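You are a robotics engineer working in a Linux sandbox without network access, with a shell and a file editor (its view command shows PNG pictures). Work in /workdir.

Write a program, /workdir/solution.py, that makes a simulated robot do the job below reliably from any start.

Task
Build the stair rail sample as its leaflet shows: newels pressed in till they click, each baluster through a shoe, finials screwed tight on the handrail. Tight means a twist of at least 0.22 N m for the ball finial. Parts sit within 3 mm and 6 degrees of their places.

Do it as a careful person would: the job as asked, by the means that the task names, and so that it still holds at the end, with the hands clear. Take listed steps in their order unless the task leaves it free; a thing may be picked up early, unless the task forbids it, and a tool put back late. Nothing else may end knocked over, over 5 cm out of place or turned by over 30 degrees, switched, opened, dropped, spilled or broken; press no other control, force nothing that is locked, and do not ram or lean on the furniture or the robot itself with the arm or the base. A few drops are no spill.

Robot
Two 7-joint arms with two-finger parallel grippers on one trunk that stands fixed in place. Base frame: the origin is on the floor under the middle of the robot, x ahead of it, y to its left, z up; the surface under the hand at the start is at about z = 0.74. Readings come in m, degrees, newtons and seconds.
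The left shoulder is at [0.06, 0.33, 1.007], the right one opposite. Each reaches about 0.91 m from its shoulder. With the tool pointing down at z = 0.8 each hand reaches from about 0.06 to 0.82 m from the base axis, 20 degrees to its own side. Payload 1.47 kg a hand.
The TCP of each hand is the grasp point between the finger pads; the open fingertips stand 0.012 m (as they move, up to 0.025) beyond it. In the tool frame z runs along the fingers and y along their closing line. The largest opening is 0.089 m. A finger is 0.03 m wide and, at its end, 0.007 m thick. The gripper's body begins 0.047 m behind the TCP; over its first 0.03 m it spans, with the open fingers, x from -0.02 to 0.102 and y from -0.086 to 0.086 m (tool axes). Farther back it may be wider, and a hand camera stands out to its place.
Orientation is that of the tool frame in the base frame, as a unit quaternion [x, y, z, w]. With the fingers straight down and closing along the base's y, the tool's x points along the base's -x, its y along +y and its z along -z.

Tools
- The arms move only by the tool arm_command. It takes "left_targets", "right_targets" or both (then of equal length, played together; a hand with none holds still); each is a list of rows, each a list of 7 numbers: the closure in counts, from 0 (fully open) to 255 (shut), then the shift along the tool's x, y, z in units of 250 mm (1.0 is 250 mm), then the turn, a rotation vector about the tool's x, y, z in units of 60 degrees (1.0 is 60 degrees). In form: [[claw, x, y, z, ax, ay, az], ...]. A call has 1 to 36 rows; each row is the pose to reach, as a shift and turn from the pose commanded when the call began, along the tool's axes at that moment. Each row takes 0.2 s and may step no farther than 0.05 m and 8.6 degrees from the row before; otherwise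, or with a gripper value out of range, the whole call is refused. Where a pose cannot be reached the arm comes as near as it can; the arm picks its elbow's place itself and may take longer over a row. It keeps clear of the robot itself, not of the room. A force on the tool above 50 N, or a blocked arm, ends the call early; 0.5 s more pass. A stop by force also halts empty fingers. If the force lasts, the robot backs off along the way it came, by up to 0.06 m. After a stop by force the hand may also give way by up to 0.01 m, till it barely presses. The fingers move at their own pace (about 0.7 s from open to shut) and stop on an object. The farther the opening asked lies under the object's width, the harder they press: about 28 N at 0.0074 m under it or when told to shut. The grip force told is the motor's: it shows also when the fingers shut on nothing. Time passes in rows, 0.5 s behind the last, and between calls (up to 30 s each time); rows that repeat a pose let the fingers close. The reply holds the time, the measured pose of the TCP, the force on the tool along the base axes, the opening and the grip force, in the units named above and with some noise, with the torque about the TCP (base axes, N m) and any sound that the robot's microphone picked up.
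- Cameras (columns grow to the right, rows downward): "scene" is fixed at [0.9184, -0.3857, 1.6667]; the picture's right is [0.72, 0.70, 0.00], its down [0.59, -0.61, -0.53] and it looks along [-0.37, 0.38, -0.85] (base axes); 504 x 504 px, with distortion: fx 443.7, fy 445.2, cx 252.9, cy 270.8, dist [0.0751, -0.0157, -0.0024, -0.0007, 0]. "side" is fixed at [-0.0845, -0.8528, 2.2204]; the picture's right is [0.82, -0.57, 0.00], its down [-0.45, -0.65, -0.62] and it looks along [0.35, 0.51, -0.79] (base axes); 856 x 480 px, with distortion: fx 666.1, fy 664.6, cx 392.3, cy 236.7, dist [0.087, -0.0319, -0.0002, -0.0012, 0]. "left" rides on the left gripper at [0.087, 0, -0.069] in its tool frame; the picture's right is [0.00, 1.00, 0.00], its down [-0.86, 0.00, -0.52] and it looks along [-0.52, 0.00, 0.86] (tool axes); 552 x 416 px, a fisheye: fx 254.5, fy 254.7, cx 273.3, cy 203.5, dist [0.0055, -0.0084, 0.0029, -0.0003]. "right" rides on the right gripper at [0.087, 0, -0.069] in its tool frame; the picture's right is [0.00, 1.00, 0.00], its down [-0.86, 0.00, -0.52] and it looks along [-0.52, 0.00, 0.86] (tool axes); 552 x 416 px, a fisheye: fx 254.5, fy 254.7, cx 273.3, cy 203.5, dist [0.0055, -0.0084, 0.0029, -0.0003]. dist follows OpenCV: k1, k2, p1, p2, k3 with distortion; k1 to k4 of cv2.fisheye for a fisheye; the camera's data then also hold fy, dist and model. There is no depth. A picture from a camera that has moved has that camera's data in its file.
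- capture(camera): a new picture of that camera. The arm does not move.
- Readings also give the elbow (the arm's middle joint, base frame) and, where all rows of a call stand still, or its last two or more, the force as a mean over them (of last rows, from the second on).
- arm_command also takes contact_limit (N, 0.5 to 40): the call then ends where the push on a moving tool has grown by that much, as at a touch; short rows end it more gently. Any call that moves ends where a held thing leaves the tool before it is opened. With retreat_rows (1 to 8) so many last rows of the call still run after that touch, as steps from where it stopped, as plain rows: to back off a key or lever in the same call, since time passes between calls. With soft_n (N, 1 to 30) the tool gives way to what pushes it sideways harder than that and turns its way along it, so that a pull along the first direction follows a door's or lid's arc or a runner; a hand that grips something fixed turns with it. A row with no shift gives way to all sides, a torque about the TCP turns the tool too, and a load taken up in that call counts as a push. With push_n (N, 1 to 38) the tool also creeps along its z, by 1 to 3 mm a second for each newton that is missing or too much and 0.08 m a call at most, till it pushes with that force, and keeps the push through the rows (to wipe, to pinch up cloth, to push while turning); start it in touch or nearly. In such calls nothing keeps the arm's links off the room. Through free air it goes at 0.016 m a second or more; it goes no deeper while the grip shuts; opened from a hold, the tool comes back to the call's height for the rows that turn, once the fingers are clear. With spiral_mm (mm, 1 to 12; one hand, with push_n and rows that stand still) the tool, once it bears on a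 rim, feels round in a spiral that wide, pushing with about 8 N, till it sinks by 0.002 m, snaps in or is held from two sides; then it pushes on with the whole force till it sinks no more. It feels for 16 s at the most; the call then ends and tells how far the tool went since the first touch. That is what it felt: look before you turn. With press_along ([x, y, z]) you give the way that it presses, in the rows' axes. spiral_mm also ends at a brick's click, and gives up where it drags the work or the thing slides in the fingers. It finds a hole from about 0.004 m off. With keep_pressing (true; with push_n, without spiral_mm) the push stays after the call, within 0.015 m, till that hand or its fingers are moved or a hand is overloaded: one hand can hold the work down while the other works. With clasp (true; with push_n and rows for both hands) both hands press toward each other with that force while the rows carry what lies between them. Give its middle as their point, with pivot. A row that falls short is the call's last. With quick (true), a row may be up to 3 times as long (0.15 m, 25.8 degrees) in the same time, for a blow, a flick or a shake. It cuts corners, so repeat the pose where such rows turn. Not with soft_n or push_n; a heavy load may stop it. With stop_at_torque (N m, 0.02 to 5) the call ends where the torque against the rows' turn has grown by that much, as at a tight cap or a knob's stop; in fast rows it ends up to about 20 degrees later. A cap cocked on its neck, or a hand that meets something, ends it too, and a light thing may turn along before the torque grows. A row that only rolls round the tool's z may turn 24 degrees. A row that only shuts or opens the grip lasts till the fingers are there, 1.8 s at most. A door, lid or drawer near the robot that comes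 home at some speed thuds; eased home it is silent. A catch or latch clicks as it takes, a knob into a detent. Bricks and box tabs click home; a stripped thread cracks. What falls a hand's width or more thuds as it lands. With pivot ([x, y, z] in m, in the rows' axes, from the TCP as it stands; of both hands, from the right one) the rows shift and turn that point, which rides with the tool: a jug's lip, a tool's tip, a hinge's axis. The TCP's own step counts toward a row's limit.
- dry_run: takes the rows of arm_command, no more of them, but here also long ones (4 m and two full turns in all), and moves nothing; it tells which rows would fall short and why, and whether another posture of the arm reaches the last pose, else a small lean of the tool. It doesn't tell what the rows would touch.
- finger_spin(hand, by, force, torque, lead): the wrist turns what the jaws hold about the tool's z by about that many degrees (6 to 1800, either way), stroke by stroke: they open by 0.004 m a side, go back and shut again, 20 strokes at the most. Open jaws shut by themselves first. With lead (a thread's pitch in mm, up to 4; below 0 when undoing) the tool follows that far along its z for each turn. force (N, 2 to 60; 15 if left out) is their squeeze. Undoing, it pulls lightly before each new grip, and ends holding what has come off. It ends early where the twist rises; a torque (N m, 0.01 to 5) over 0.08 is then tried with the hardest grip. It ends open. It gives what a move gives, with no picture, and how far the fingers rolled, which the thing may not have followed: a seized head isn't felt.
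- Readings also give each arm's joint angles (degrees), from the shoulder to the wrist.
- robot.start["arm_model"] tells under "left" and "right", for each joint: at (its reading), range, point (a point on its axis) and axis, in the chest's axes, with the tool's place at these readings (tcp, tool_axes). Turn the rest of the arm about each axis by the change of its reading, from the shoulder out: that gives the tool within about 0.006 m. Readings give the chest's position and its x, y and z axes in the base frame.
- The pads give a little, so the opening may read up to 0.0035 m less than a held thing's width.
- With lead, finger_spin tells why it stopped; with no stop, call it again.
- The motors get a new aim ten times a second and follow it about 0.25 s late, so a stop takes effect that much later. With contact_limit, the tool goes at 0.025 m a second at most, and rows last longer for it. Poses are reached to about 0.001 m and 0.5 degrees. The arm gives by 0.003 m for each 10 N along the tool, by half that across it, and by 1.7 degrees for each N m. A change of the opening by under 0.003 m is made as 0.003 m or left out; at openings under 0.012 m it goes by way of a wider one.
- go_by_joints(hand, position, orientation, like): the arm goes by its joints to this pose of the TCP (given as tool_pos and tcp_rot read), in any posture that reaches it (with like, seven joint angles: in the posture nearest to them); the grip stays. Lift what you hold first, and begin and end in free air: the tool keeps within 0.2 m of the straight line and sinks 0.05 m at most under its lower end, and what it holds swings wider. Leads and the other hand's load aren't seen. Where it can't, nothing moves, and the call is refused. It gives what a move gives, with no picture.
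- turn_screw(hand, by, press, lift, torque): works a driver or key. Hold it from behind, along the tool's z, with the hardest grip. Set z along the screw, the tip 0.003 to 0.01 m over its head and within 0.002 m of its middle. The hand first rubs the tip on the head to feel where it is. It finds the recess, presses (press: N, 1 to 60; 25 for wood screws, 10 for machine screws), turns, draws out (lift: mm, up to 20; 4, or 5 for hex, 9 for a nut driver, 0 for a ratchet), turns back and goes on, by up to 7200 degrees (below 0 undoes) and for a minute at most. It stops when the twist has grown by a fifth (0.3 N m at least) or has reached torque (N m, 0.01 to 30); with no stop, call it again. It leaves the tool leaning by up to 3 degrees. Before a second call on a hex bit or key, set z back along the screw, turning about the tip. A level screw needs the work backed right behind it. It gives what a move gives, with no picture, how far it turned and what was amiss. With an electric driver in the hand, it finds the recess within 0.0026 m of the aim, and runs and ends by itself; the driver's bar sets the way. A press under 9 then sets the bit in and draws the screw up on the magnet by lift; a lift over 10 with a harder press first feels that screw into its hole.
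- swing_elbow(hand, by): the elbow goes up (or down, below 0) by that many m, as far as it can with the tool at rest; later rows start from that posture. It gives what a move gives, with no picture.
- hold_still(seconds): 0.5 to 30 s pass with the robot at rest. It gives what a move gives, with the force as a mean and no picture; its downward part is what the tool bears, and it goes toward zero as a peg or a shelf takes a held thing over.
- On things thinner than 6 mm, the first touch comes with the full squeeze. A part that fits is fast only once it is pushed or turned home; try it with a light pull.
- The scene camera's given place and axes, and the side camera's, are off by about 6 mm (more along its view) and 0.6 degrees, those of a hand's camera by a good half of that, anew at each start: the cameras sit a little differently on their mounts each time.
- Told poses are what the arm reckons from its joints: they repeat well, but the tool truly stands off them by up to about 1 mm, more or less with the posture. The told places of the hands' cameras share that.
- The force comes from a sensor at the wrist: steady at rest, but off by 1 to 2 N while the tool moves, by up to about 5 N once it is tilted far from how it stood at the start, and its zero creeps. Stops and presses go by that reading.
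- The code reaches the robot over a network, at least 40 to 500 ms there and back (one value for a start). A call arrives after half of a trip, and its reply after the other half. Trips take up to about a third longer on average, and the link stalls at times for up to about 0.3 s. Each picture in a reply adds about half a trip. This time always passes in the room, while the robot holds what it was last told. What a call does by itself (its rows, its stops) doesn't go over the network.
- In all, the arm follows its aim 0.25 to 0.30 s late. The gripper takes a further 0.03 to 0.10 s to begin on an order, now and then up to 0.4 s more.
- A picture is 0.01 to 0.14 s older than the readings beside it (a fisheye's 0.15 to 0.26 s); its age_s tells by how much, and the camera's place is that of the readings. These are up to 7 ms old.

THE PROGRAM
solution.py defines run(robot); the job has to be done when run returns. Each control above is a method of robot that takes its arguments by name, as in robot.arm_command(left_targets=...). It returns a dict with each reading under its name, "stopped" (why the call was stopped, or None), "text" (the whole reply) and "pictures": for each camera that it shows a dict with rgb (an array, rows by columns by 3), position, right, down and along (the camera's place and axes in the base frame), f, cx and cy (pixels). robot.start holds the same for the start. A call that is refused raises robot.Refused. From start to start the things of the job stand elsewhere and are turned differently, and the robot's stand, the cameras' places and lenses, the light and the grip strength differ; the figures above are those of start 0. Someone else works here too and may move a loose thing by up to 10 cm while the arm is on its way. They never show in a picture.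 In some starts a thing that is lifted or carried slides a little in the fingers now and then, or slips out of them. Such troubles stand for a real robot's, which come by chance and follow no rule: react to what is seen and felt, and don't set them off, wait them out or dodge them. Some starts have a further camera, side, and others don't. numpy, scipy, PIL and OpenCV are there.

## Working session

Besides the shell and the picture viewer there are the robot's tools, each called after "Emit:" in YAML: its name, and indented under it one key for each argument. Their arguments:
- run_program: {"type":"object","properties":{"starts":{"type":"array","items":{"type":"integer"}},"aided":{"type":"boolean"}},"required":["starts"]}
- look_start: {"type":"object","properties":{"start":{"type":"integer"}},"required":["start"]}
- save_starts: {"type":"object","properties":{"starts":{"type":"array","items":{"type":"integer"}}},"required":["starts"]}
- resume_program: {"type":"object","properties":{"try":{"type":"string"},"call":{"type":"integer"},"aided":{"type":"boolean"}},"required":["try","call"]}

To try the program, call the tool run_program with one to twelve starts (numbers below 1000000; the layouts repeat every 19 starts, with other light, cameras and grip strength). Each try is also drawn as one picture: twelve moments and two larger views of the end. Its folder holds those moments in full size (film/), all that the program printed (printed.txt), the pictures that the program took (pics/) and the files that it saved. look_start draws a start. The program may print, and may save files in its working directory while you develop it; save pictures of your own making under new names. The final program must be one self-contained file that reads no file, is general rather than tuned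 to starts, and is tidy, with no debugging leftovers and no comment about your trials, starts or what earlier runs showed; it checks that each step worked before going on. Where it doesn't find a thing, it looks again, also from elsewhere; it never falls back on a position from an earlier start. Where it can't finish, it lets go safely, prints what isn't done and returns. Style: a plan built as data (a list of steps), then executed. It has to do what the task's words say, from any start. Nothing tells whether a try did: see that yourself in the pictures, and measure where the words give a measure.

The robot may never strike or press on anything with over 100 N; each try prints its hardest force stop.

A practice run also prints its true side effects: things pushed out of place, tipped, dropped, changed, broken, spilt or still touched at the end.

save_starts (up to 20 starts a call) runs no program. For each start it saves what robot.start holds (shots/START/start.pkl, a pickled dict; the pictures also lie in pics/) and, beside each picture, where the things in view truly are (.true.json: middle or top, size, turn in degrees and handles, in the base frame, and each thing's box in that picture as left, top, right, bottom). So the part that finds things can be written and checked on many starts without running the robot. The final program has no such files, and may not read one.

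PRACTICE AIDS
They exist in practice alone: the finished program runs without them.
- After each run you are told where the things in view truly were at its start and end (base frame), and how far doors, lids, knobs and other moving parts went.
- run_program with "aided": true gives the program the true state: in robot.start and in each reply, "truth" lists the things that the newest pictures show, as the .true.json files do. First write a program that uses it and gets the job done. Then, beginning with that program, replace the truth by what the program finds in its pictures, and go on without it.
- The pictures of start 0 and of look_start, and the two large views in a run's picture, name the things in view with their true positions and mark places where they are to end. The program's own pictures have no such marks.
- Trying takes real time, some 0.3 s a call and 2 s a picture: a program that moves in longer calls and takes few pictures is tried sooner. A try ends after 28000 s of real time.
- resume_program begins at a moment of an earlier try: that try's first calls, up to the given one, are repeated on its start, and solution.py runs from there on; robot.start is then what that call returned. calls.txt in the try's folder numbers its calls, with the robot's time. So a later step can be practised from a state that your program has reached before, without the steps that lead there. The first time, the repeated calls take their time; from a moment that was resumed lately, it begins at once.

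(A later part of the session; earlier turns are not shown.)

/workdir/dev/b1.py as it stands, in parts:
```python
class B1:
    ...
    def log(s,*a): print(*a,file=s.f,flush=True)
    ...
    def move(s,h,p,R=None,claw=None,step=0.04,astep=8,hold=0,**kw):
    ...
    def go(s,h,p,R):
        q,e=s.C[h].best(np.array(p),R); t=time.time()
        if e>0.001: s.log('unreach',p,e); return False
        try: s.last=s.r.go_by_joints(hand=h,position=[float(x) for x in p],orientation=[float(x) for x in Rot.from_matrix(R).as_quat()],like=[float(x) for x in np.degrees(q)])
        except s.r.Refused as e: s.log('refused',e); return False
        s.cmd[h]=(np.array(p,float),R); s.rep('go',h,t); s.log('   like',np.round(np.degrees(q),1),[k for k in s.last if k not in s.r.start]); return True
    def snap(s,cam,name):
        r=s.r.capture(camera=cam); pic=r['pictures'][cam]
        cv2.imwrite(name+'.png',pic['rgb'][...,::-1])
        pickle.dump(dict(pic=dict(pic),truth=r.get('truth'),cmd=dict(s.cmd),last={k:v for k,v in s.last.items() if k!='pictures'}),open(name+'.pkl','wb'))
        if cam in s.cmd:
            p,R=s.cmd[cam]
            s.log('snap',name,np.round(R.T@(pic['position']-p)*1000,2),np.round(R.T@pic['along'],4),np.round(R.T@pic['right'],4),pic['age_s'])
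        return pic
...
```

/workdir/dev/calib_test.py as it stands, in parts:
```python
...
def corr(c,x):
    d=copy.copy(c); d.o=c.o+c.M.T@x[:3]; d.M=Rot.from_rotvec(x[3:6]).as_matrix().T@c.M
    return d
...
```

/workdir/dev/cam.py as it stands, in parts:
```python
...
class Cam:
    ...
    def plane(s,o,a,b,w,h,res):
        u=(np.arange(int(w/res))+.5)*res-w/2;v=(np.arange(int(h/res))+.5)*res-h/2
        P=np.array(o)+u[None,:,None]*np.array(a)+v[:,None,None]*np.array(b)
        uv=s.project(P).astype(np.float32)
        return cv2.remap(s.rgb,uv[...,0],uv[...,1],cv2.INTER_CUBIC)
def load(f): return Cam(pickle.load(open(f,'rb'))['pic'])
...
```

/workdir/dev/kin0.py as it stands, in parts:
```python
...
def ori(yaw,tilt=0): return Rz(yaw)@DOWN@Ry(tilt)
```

View /workdir/v/a.png

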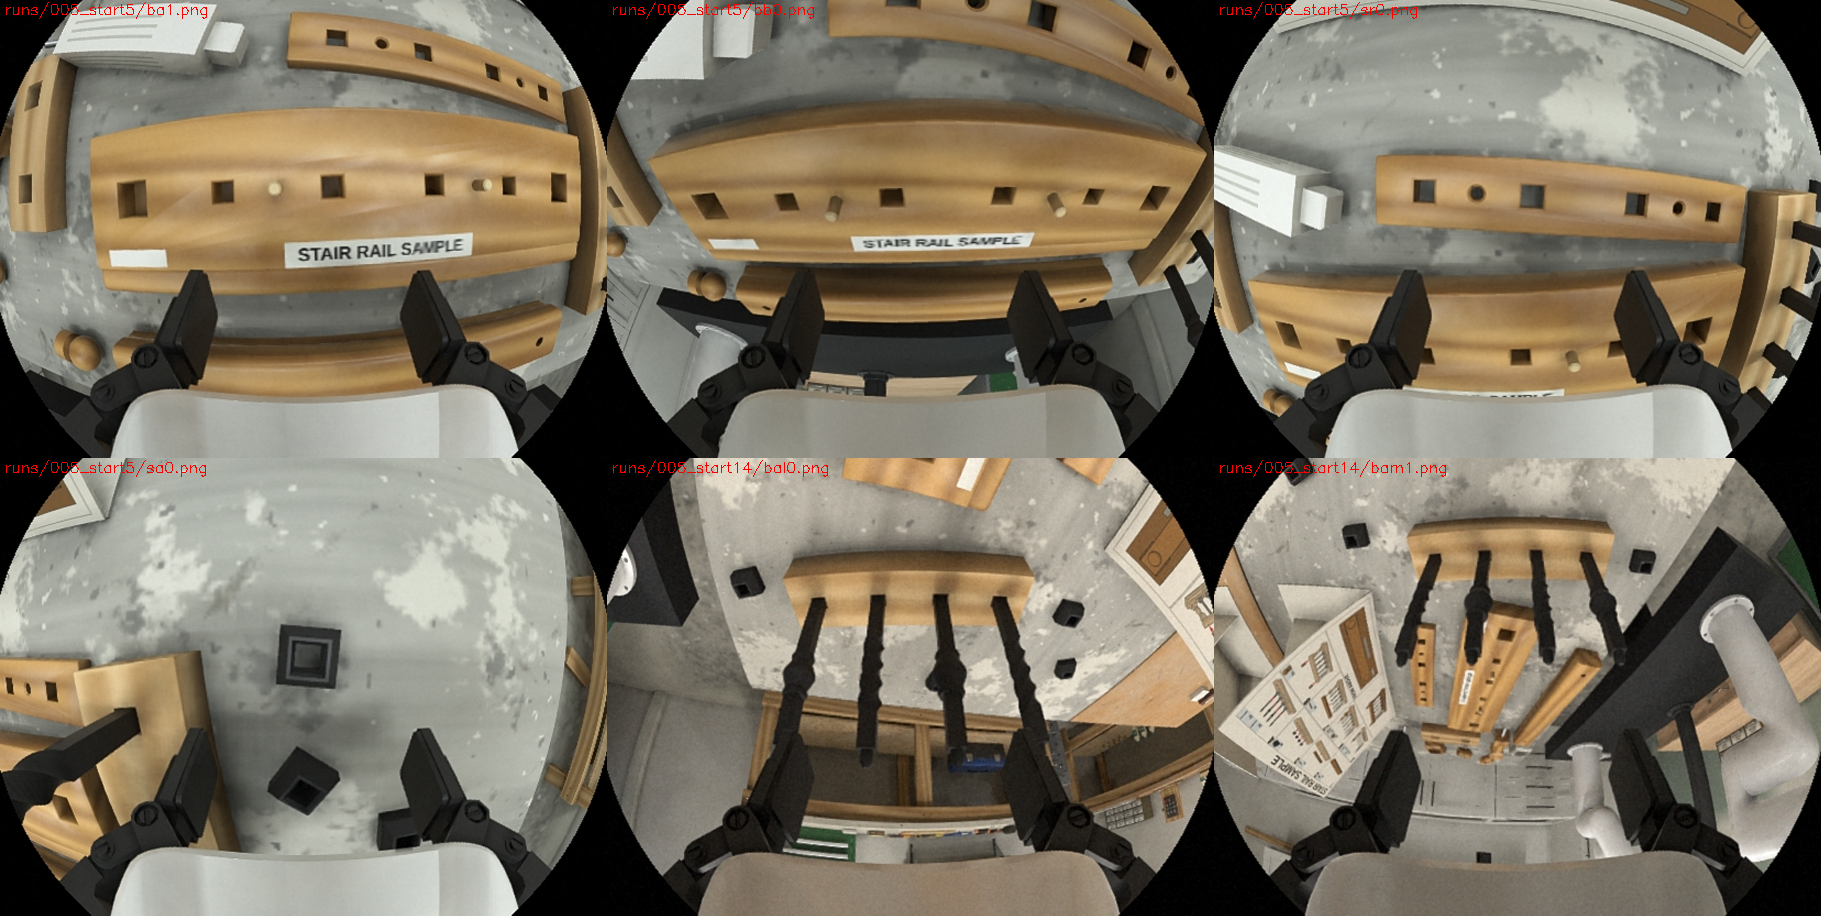

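View /workdir/v/b.png

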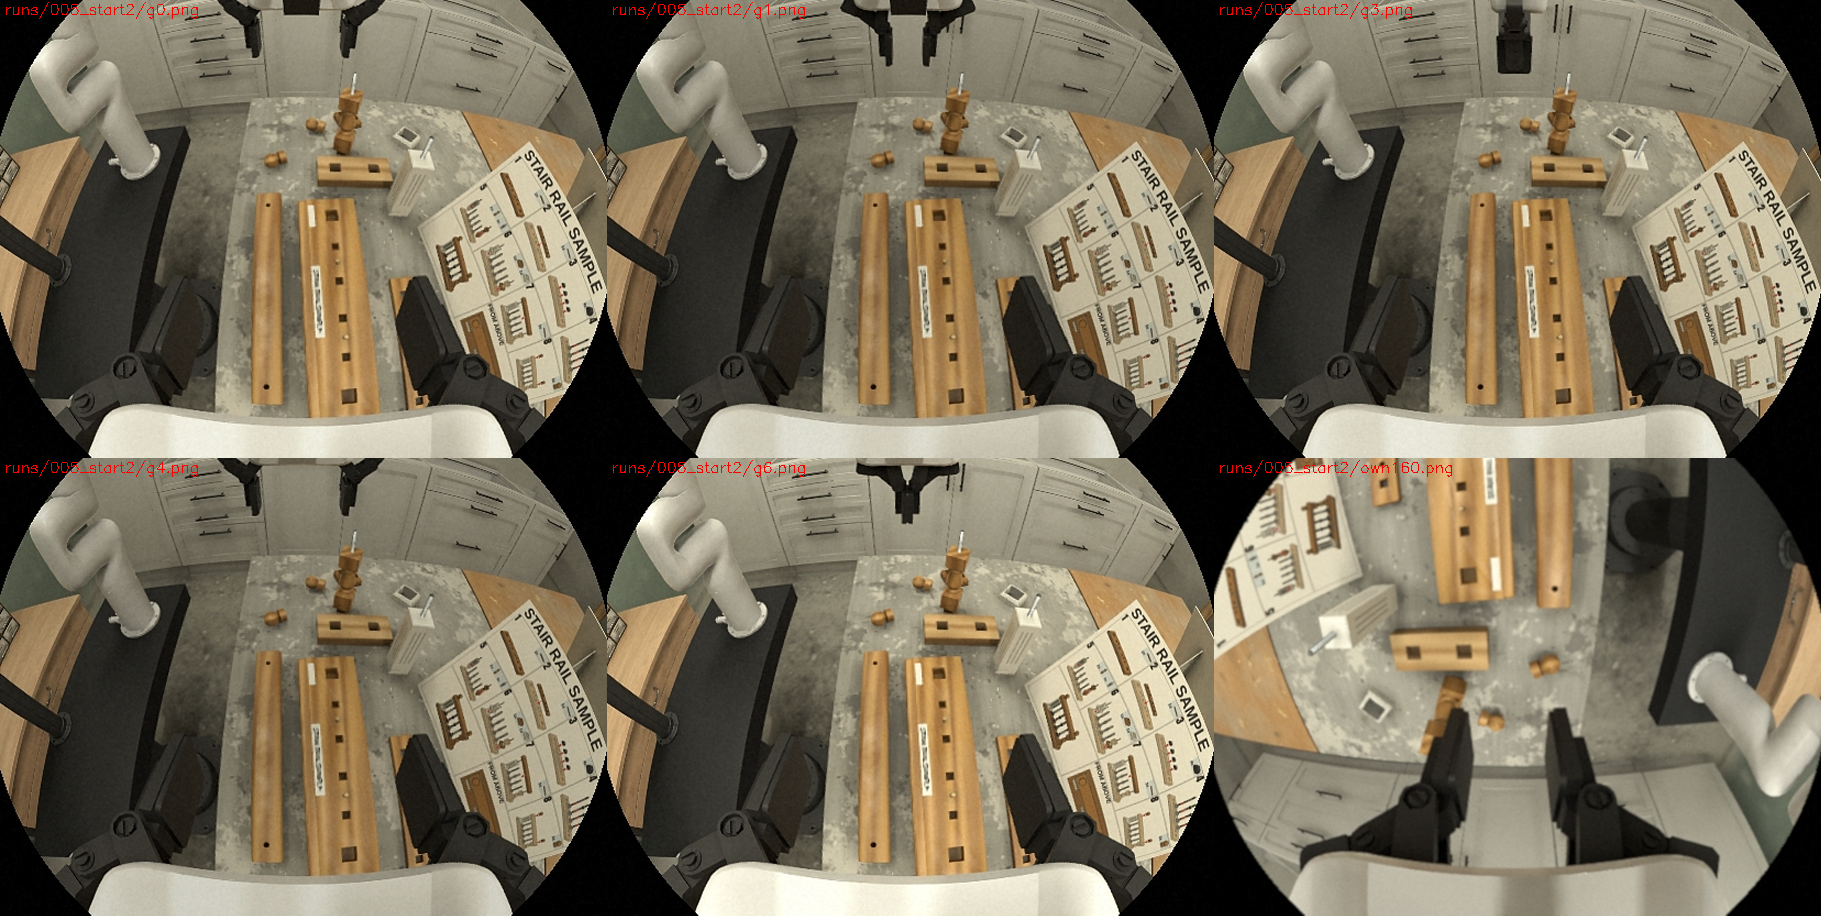

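```bash
cd /workdir; cat > dev/meas.py <<'E'
import sys;sys.path.insert(0,'dev')
from calib_test import *
def L(run,name):
    c=load(f'{run}/{name}.pkl')
    d=pickle.load(open(f'{run}/{name}.pkl','rb'))
    h='L' if np.linalg.norm(c.o-d['cmd']['left'][0])<np.linalg.norm(c.o-d['cmd']['right'][0]) else 'R'
    try: return corr(c,np.load(f'{run}/{h}cal.npy'))
    except: return c
def rect(c,o,a,b,w,h,res=0.0002,gam=1.0):
    im=c.plane(o,a,b,w,h,res)[...,::-1].copy()
    im=(255*(im/255.)**gam).astype(np.uint8)
    H,W=im.shape[:2]
    for k in range(-300,301,5):
        x=int(W/2+k/1000/res);y=int(H/2+k/1000/res);l=12 if k%10==0 else 6
        if 0<=x<W:
            for yy in (0,H-l): cv2.line(im,(x,yy),(x,yy+l),(255,0,0),1)
            if k%20==0: cv2.putText(im,str(k),(x-8,24),0,0.4,(255,0,0),1)
        if 0<=y<H:
            cv2.line(im,(0,y),(l,y),(255,0,0),1)
            if k%10==0: cv2.putText(im,str(k),(14,y+4),0,0.4,(255,0,0),1)
    for i in range(-300,301,10):
        for j in range(-300,301,10):
            x=int(W/2+i/1000/res);y=int(H/2+j/1000/res)
            if 0<=x<W and 0<=y<H: im[y:y+2,x:x+2]=(255,255,0)
    return im
def ax(yaw): 
    t=np.radians(yaw);return np.array([np.cos(t),np.sin(t),0]),np.array([np.sin(t),-np.cos(t),0])
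def stack(ims,out,horiz=False):
    if horiz: ims=[i.transpose(1,0,2) for i in ims]
    W=max(i.shape[1] for i in ims)
    M=np.vstack([np.pad(i,((0,4),(0,W-i.shape[1]),(0,0))) for i in ims])
    cv2.imwrite(out,M.transpose(1,0,2) if horiz else M)
E
python3 - <<'E'
import sys;sys.path.insert(0,'dev')
from meas import *
r='runs/005_start5'
a,b=ax(-87)
stack([rect(L(r,'ba1'),[0.464,-0.095,0.77],a,b,0.44,0.14,0.00025),rect(L(r,'bb0'),[0.464,-0.095,0.77],a,b,0.44,0.14,0.00025),rect(L(r,'sr0'),[0.578,-0.168,0.756],*ax(-93),0.3,0.06,0.00025)],'v/a.png')
r='runs/005_start0'
a,b=ax(-85);c,d=ax(-35)
stack([rect(L(r,'wn0'),[0.392,0.376,0.782],a,b,0.26,0.06,0.0002),rect(L(r,'wn1'),[0.392,0.376,0.761],a,b,0.26,0.06,0.0002),rect(L(r,'wn2'),[0.392,0.376,0.773],a,b,0.26,0.06,0.0002),rect(L(r,'on0'),[0.68,0.578,0.782],c,d,0.26,0.06,0.0002),rect(L(r,'on0'),[0.68,0.578,0.761],c,d,0.26,0.06,0.0002)],'v/b.png')
E
```

```text
(no output)
```

View /workdir/v/a.png

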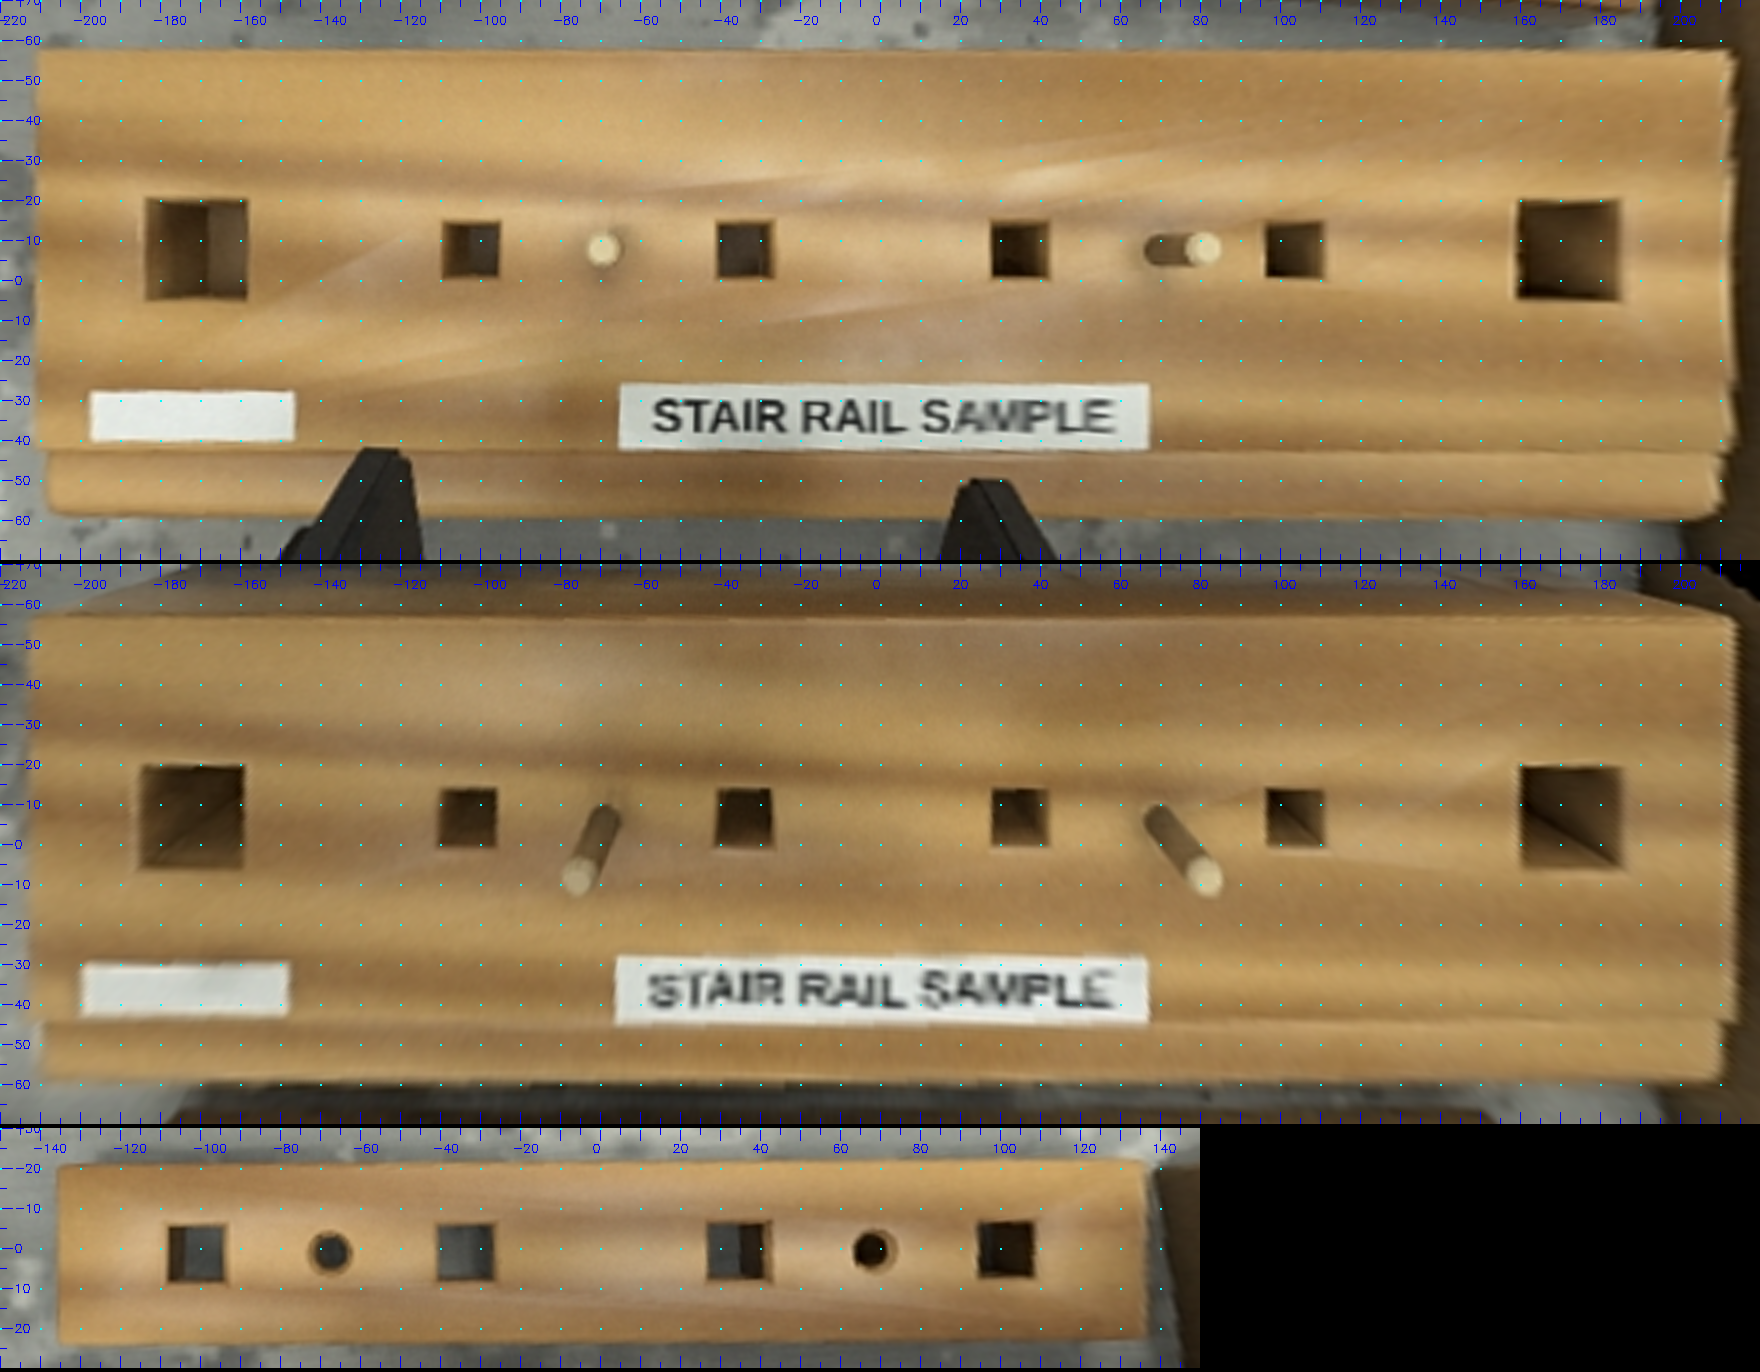

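View /workdir/v/b.png

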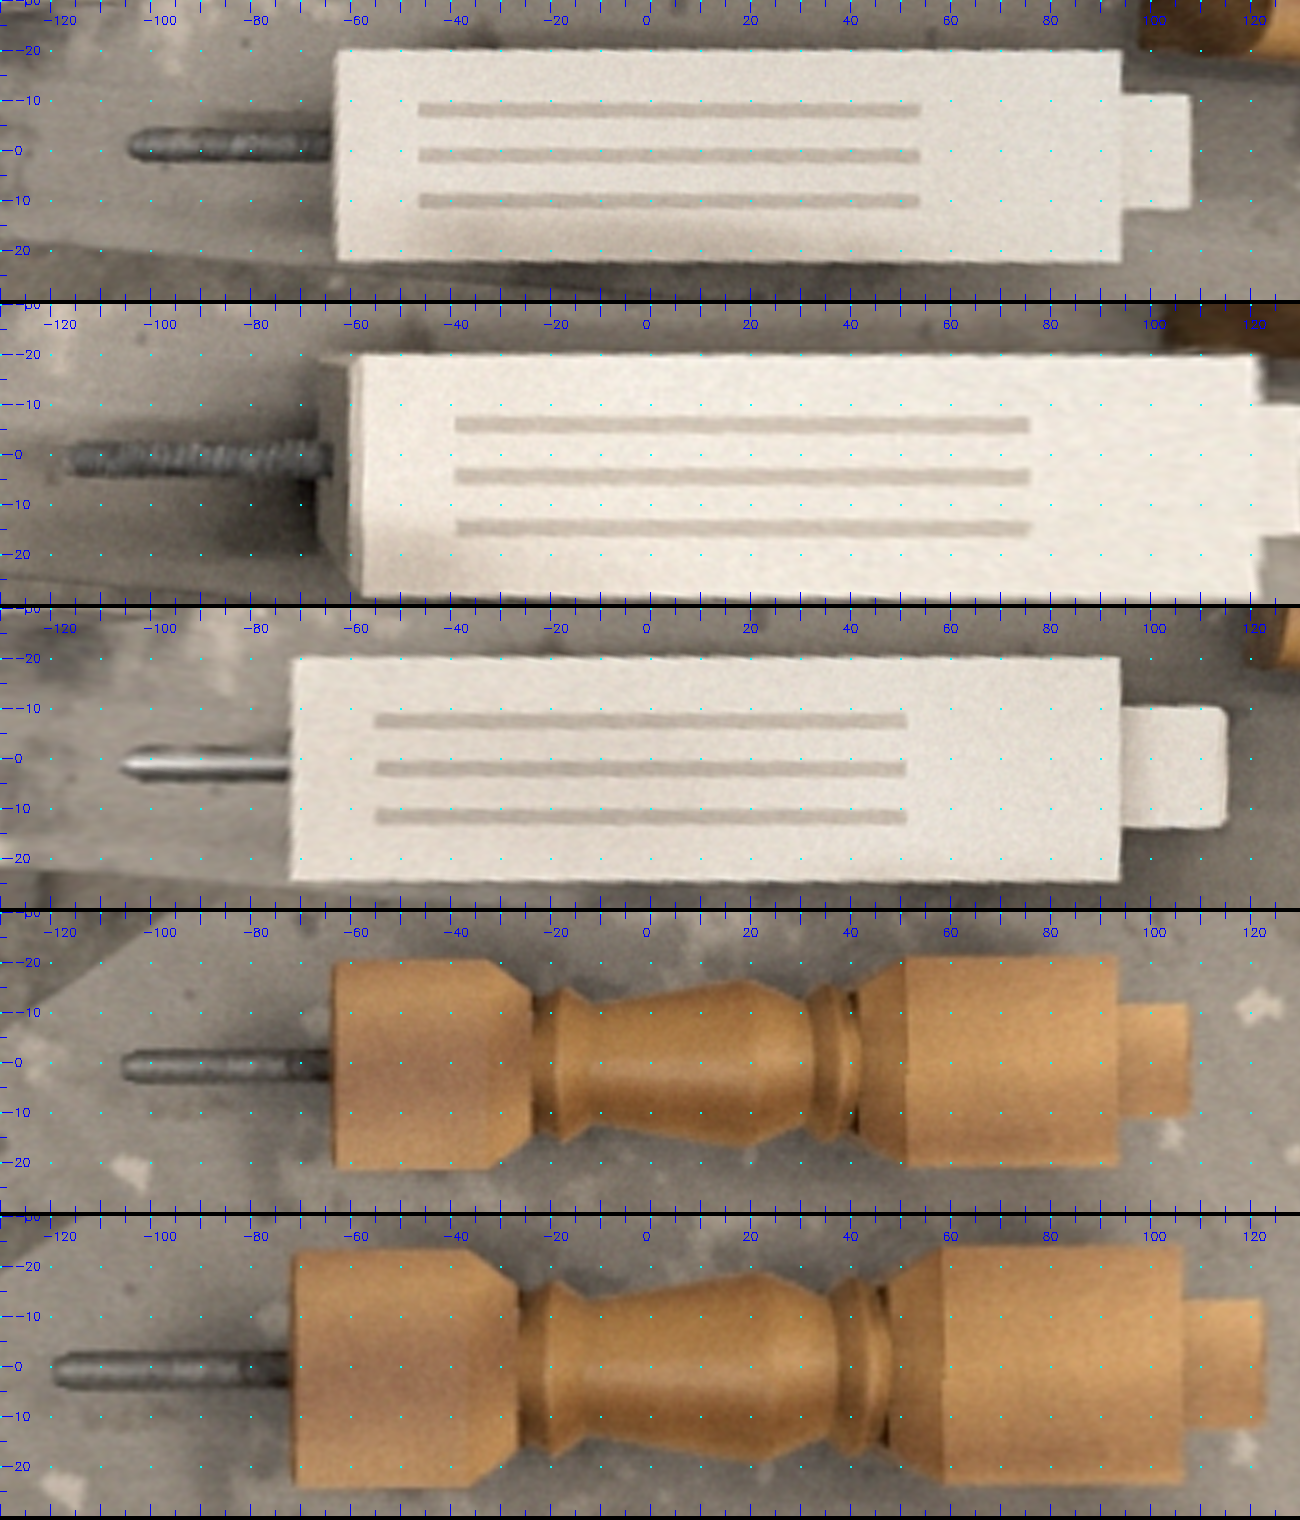

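```bash
cd /workdir; python3 - <<'E'
import sys;sys.path.insert(0,'dev')
from meas import *
r='runs/005_start0'
Z=np.array([0,0,-1.])
row=[rect(L(r,'ws0'),[0.439,0.546,0.766],*ax(99),0.08,0.08,0.0002),rect(L(r,'wsb0'),[0.439,0.546,0.753]+0.0295*ax(9)[0]*np.array([1,1,1]),ax(99)[0],Z,0.08,0.08,0.0002) if 0 else rect(L(r,'wsb0'),np.array([0.439,0.546,0.753])-0.0295*ax(99)[0],ax(9)[0],Z,0.08,0.08,0.0002),rect(L(r,'fa0'),[0.574,0.568,0.757],*ax(-167),0.08,0.08,0.0002)]
r='runs/005_start5'
row2=[rect(L(r,'sa0'),[0.594,-0.456,0.762],*ax(175),0.05,0.05,0.000125,0.55),rect(L(r,'sb0'),np.array([0.594,-0.456,0.751])-0.016*ax(175)[0],ax(85)[0],Z,0.05,0.05,0.000125,0.55),rect(L('runs/005_start0','wn1'),[0.448,0.253,0.76],ax(0)[0],Z,0.08,0.08,0.0002,0.6)]
row=[i[:400,:400] for i in row];row2=[cv2.resize(i,(400,400)) for i in row2];row=[cv2.resize(i,(400,400)) for i in row]
cv2.imwrite('v/a.png',np.vstack([np.hstack(row),np.hstack(row2)]))
r='runs/005_start14'
a=ax(14)[0]
stack([rect(L(r,'bal1'),[0.483,-0.341,0.85],a,Z,0.24,0.22,0.0003,0.55),rect(L(r,'bam1'),[0.483,-0.341,0.85],a,Z,0.24,0.22,0.0003,0.55)],'v/b.png',True)
E
```

```text
(no output)
```

View /workdir/v/a.png

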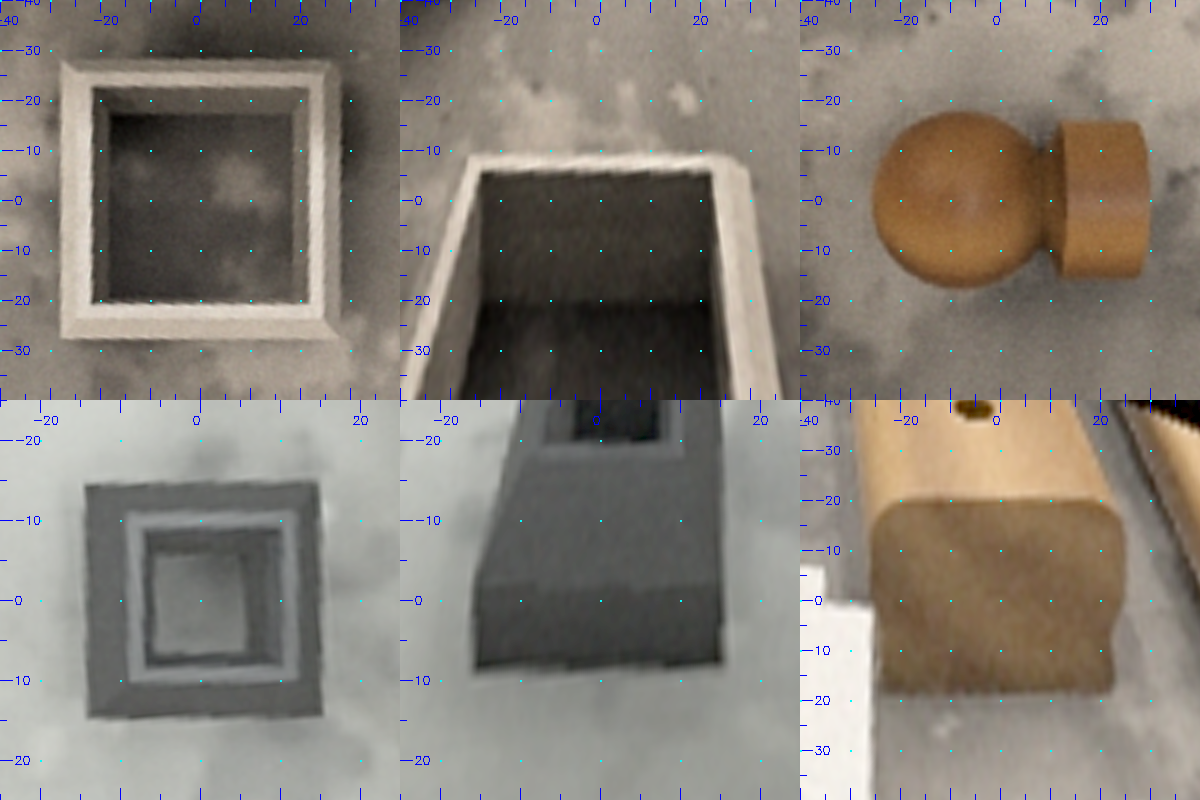

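View /workdir/v/b.png

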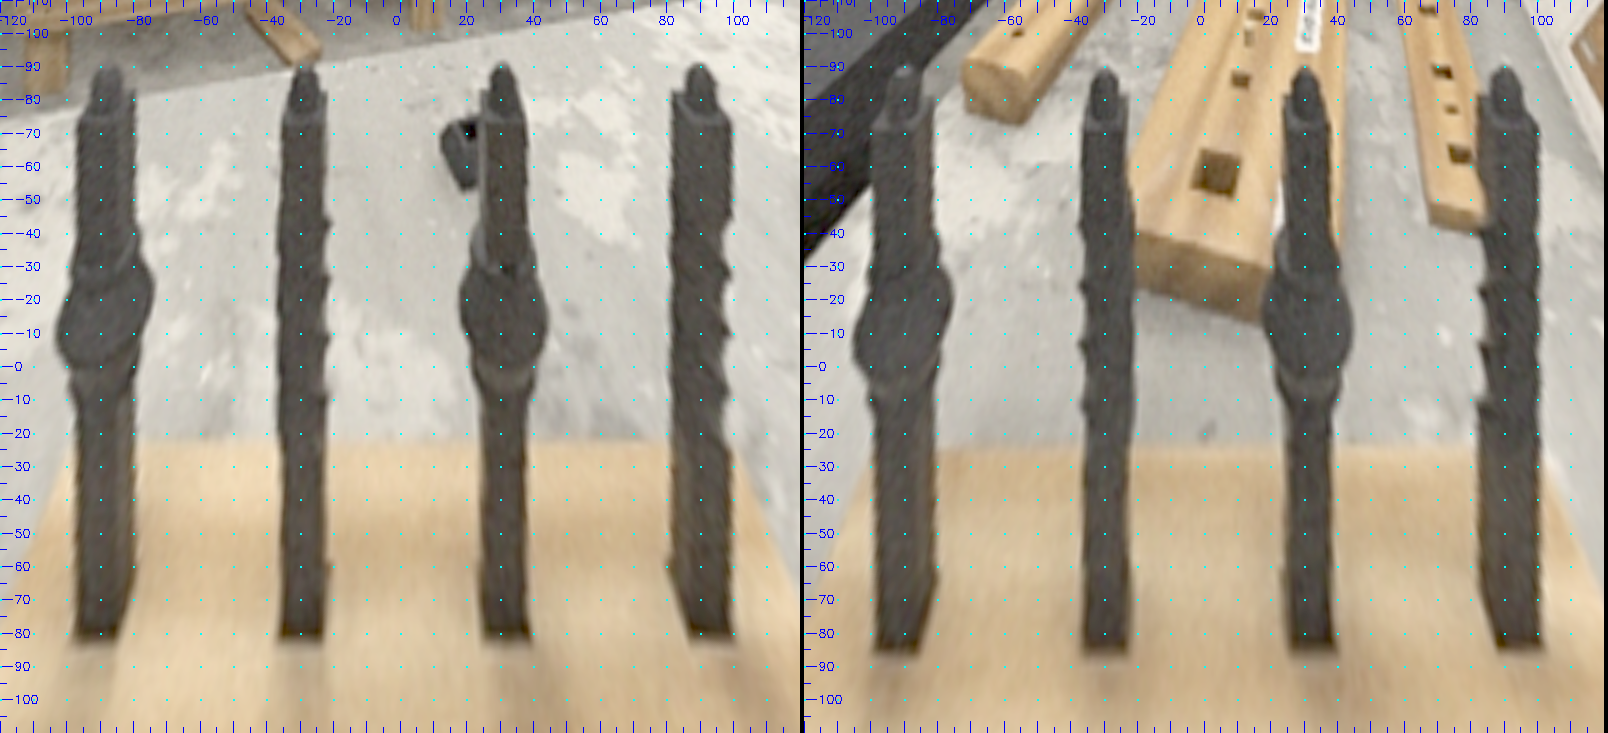

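```bash
cd /workdir
cat dev/base0.py dev/kin0.py dev/b1.py > solution.py; cat >> solution.py <<'E'
VIEWS=[(0.60,0.36,20),(0.66,0.28,90),(0.45,0.30,90),(0.58,0.10,180),(0.62,0.42,180),(0.66,0.35,270),(0.55,0.12,270),(0.45,0.42,270)]
def run(robot):
    b=B1(robot)
    b.go('right',[0.30,-0.5,1.1],ori(180))
    for h,sg in (('left',1),('right',-1)):
        for k,(x,y,yaw) in enumerate(VIEWS):
            if b.go(h,[x,y*sg,1.04],ori(yaw*sg,0)):
                b.last=robot.hold_still(seconds=0.5)
                b.snap(h,h[0].upper()+str(k))
        b.go(h,[0.30,0.5*sg,1.1],ori(180))
    b.snap('scene','scene')
    if robot.start['truth'][0]['centre'][:2] in ([0.557,0.087],[0.504,0.094]):
        b.go('left',[0.5,0.08,1.05],ori(180))
        b.go('right',[0.5,-0.12,1.17],ori(90,-59))
        b.move('right',b.cmd['right'][0],hold=2)
        b.snap('right','g0')
        b.move('left',b.cmd['left'][0],claw=160,hold=5);b.snap('right','g1')
        b.move('left',b.cmd['left'][0],ori(90),claw=0,hold=3);b.snap('right','g2')
        for c in (60,120,180,220,255):
            b.move('left',b.cmd['left'][0],claw=c,hold=5);b.snap('right',f'g2_{c}');b.snap('left',f'own{c}')
        b.move('left',b.cmd['left'][0],ori(180),claw=0,hold=3);b.move('left',b.cmd['left'][0],ori(270),claw=0,hold=3);b.snap('right','g4')
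        b.move('left',[0.5,0.2,1.05],ori(180),claw=0,hold=3);b.snap('right','g5')
E
```

```text
(no output)
```

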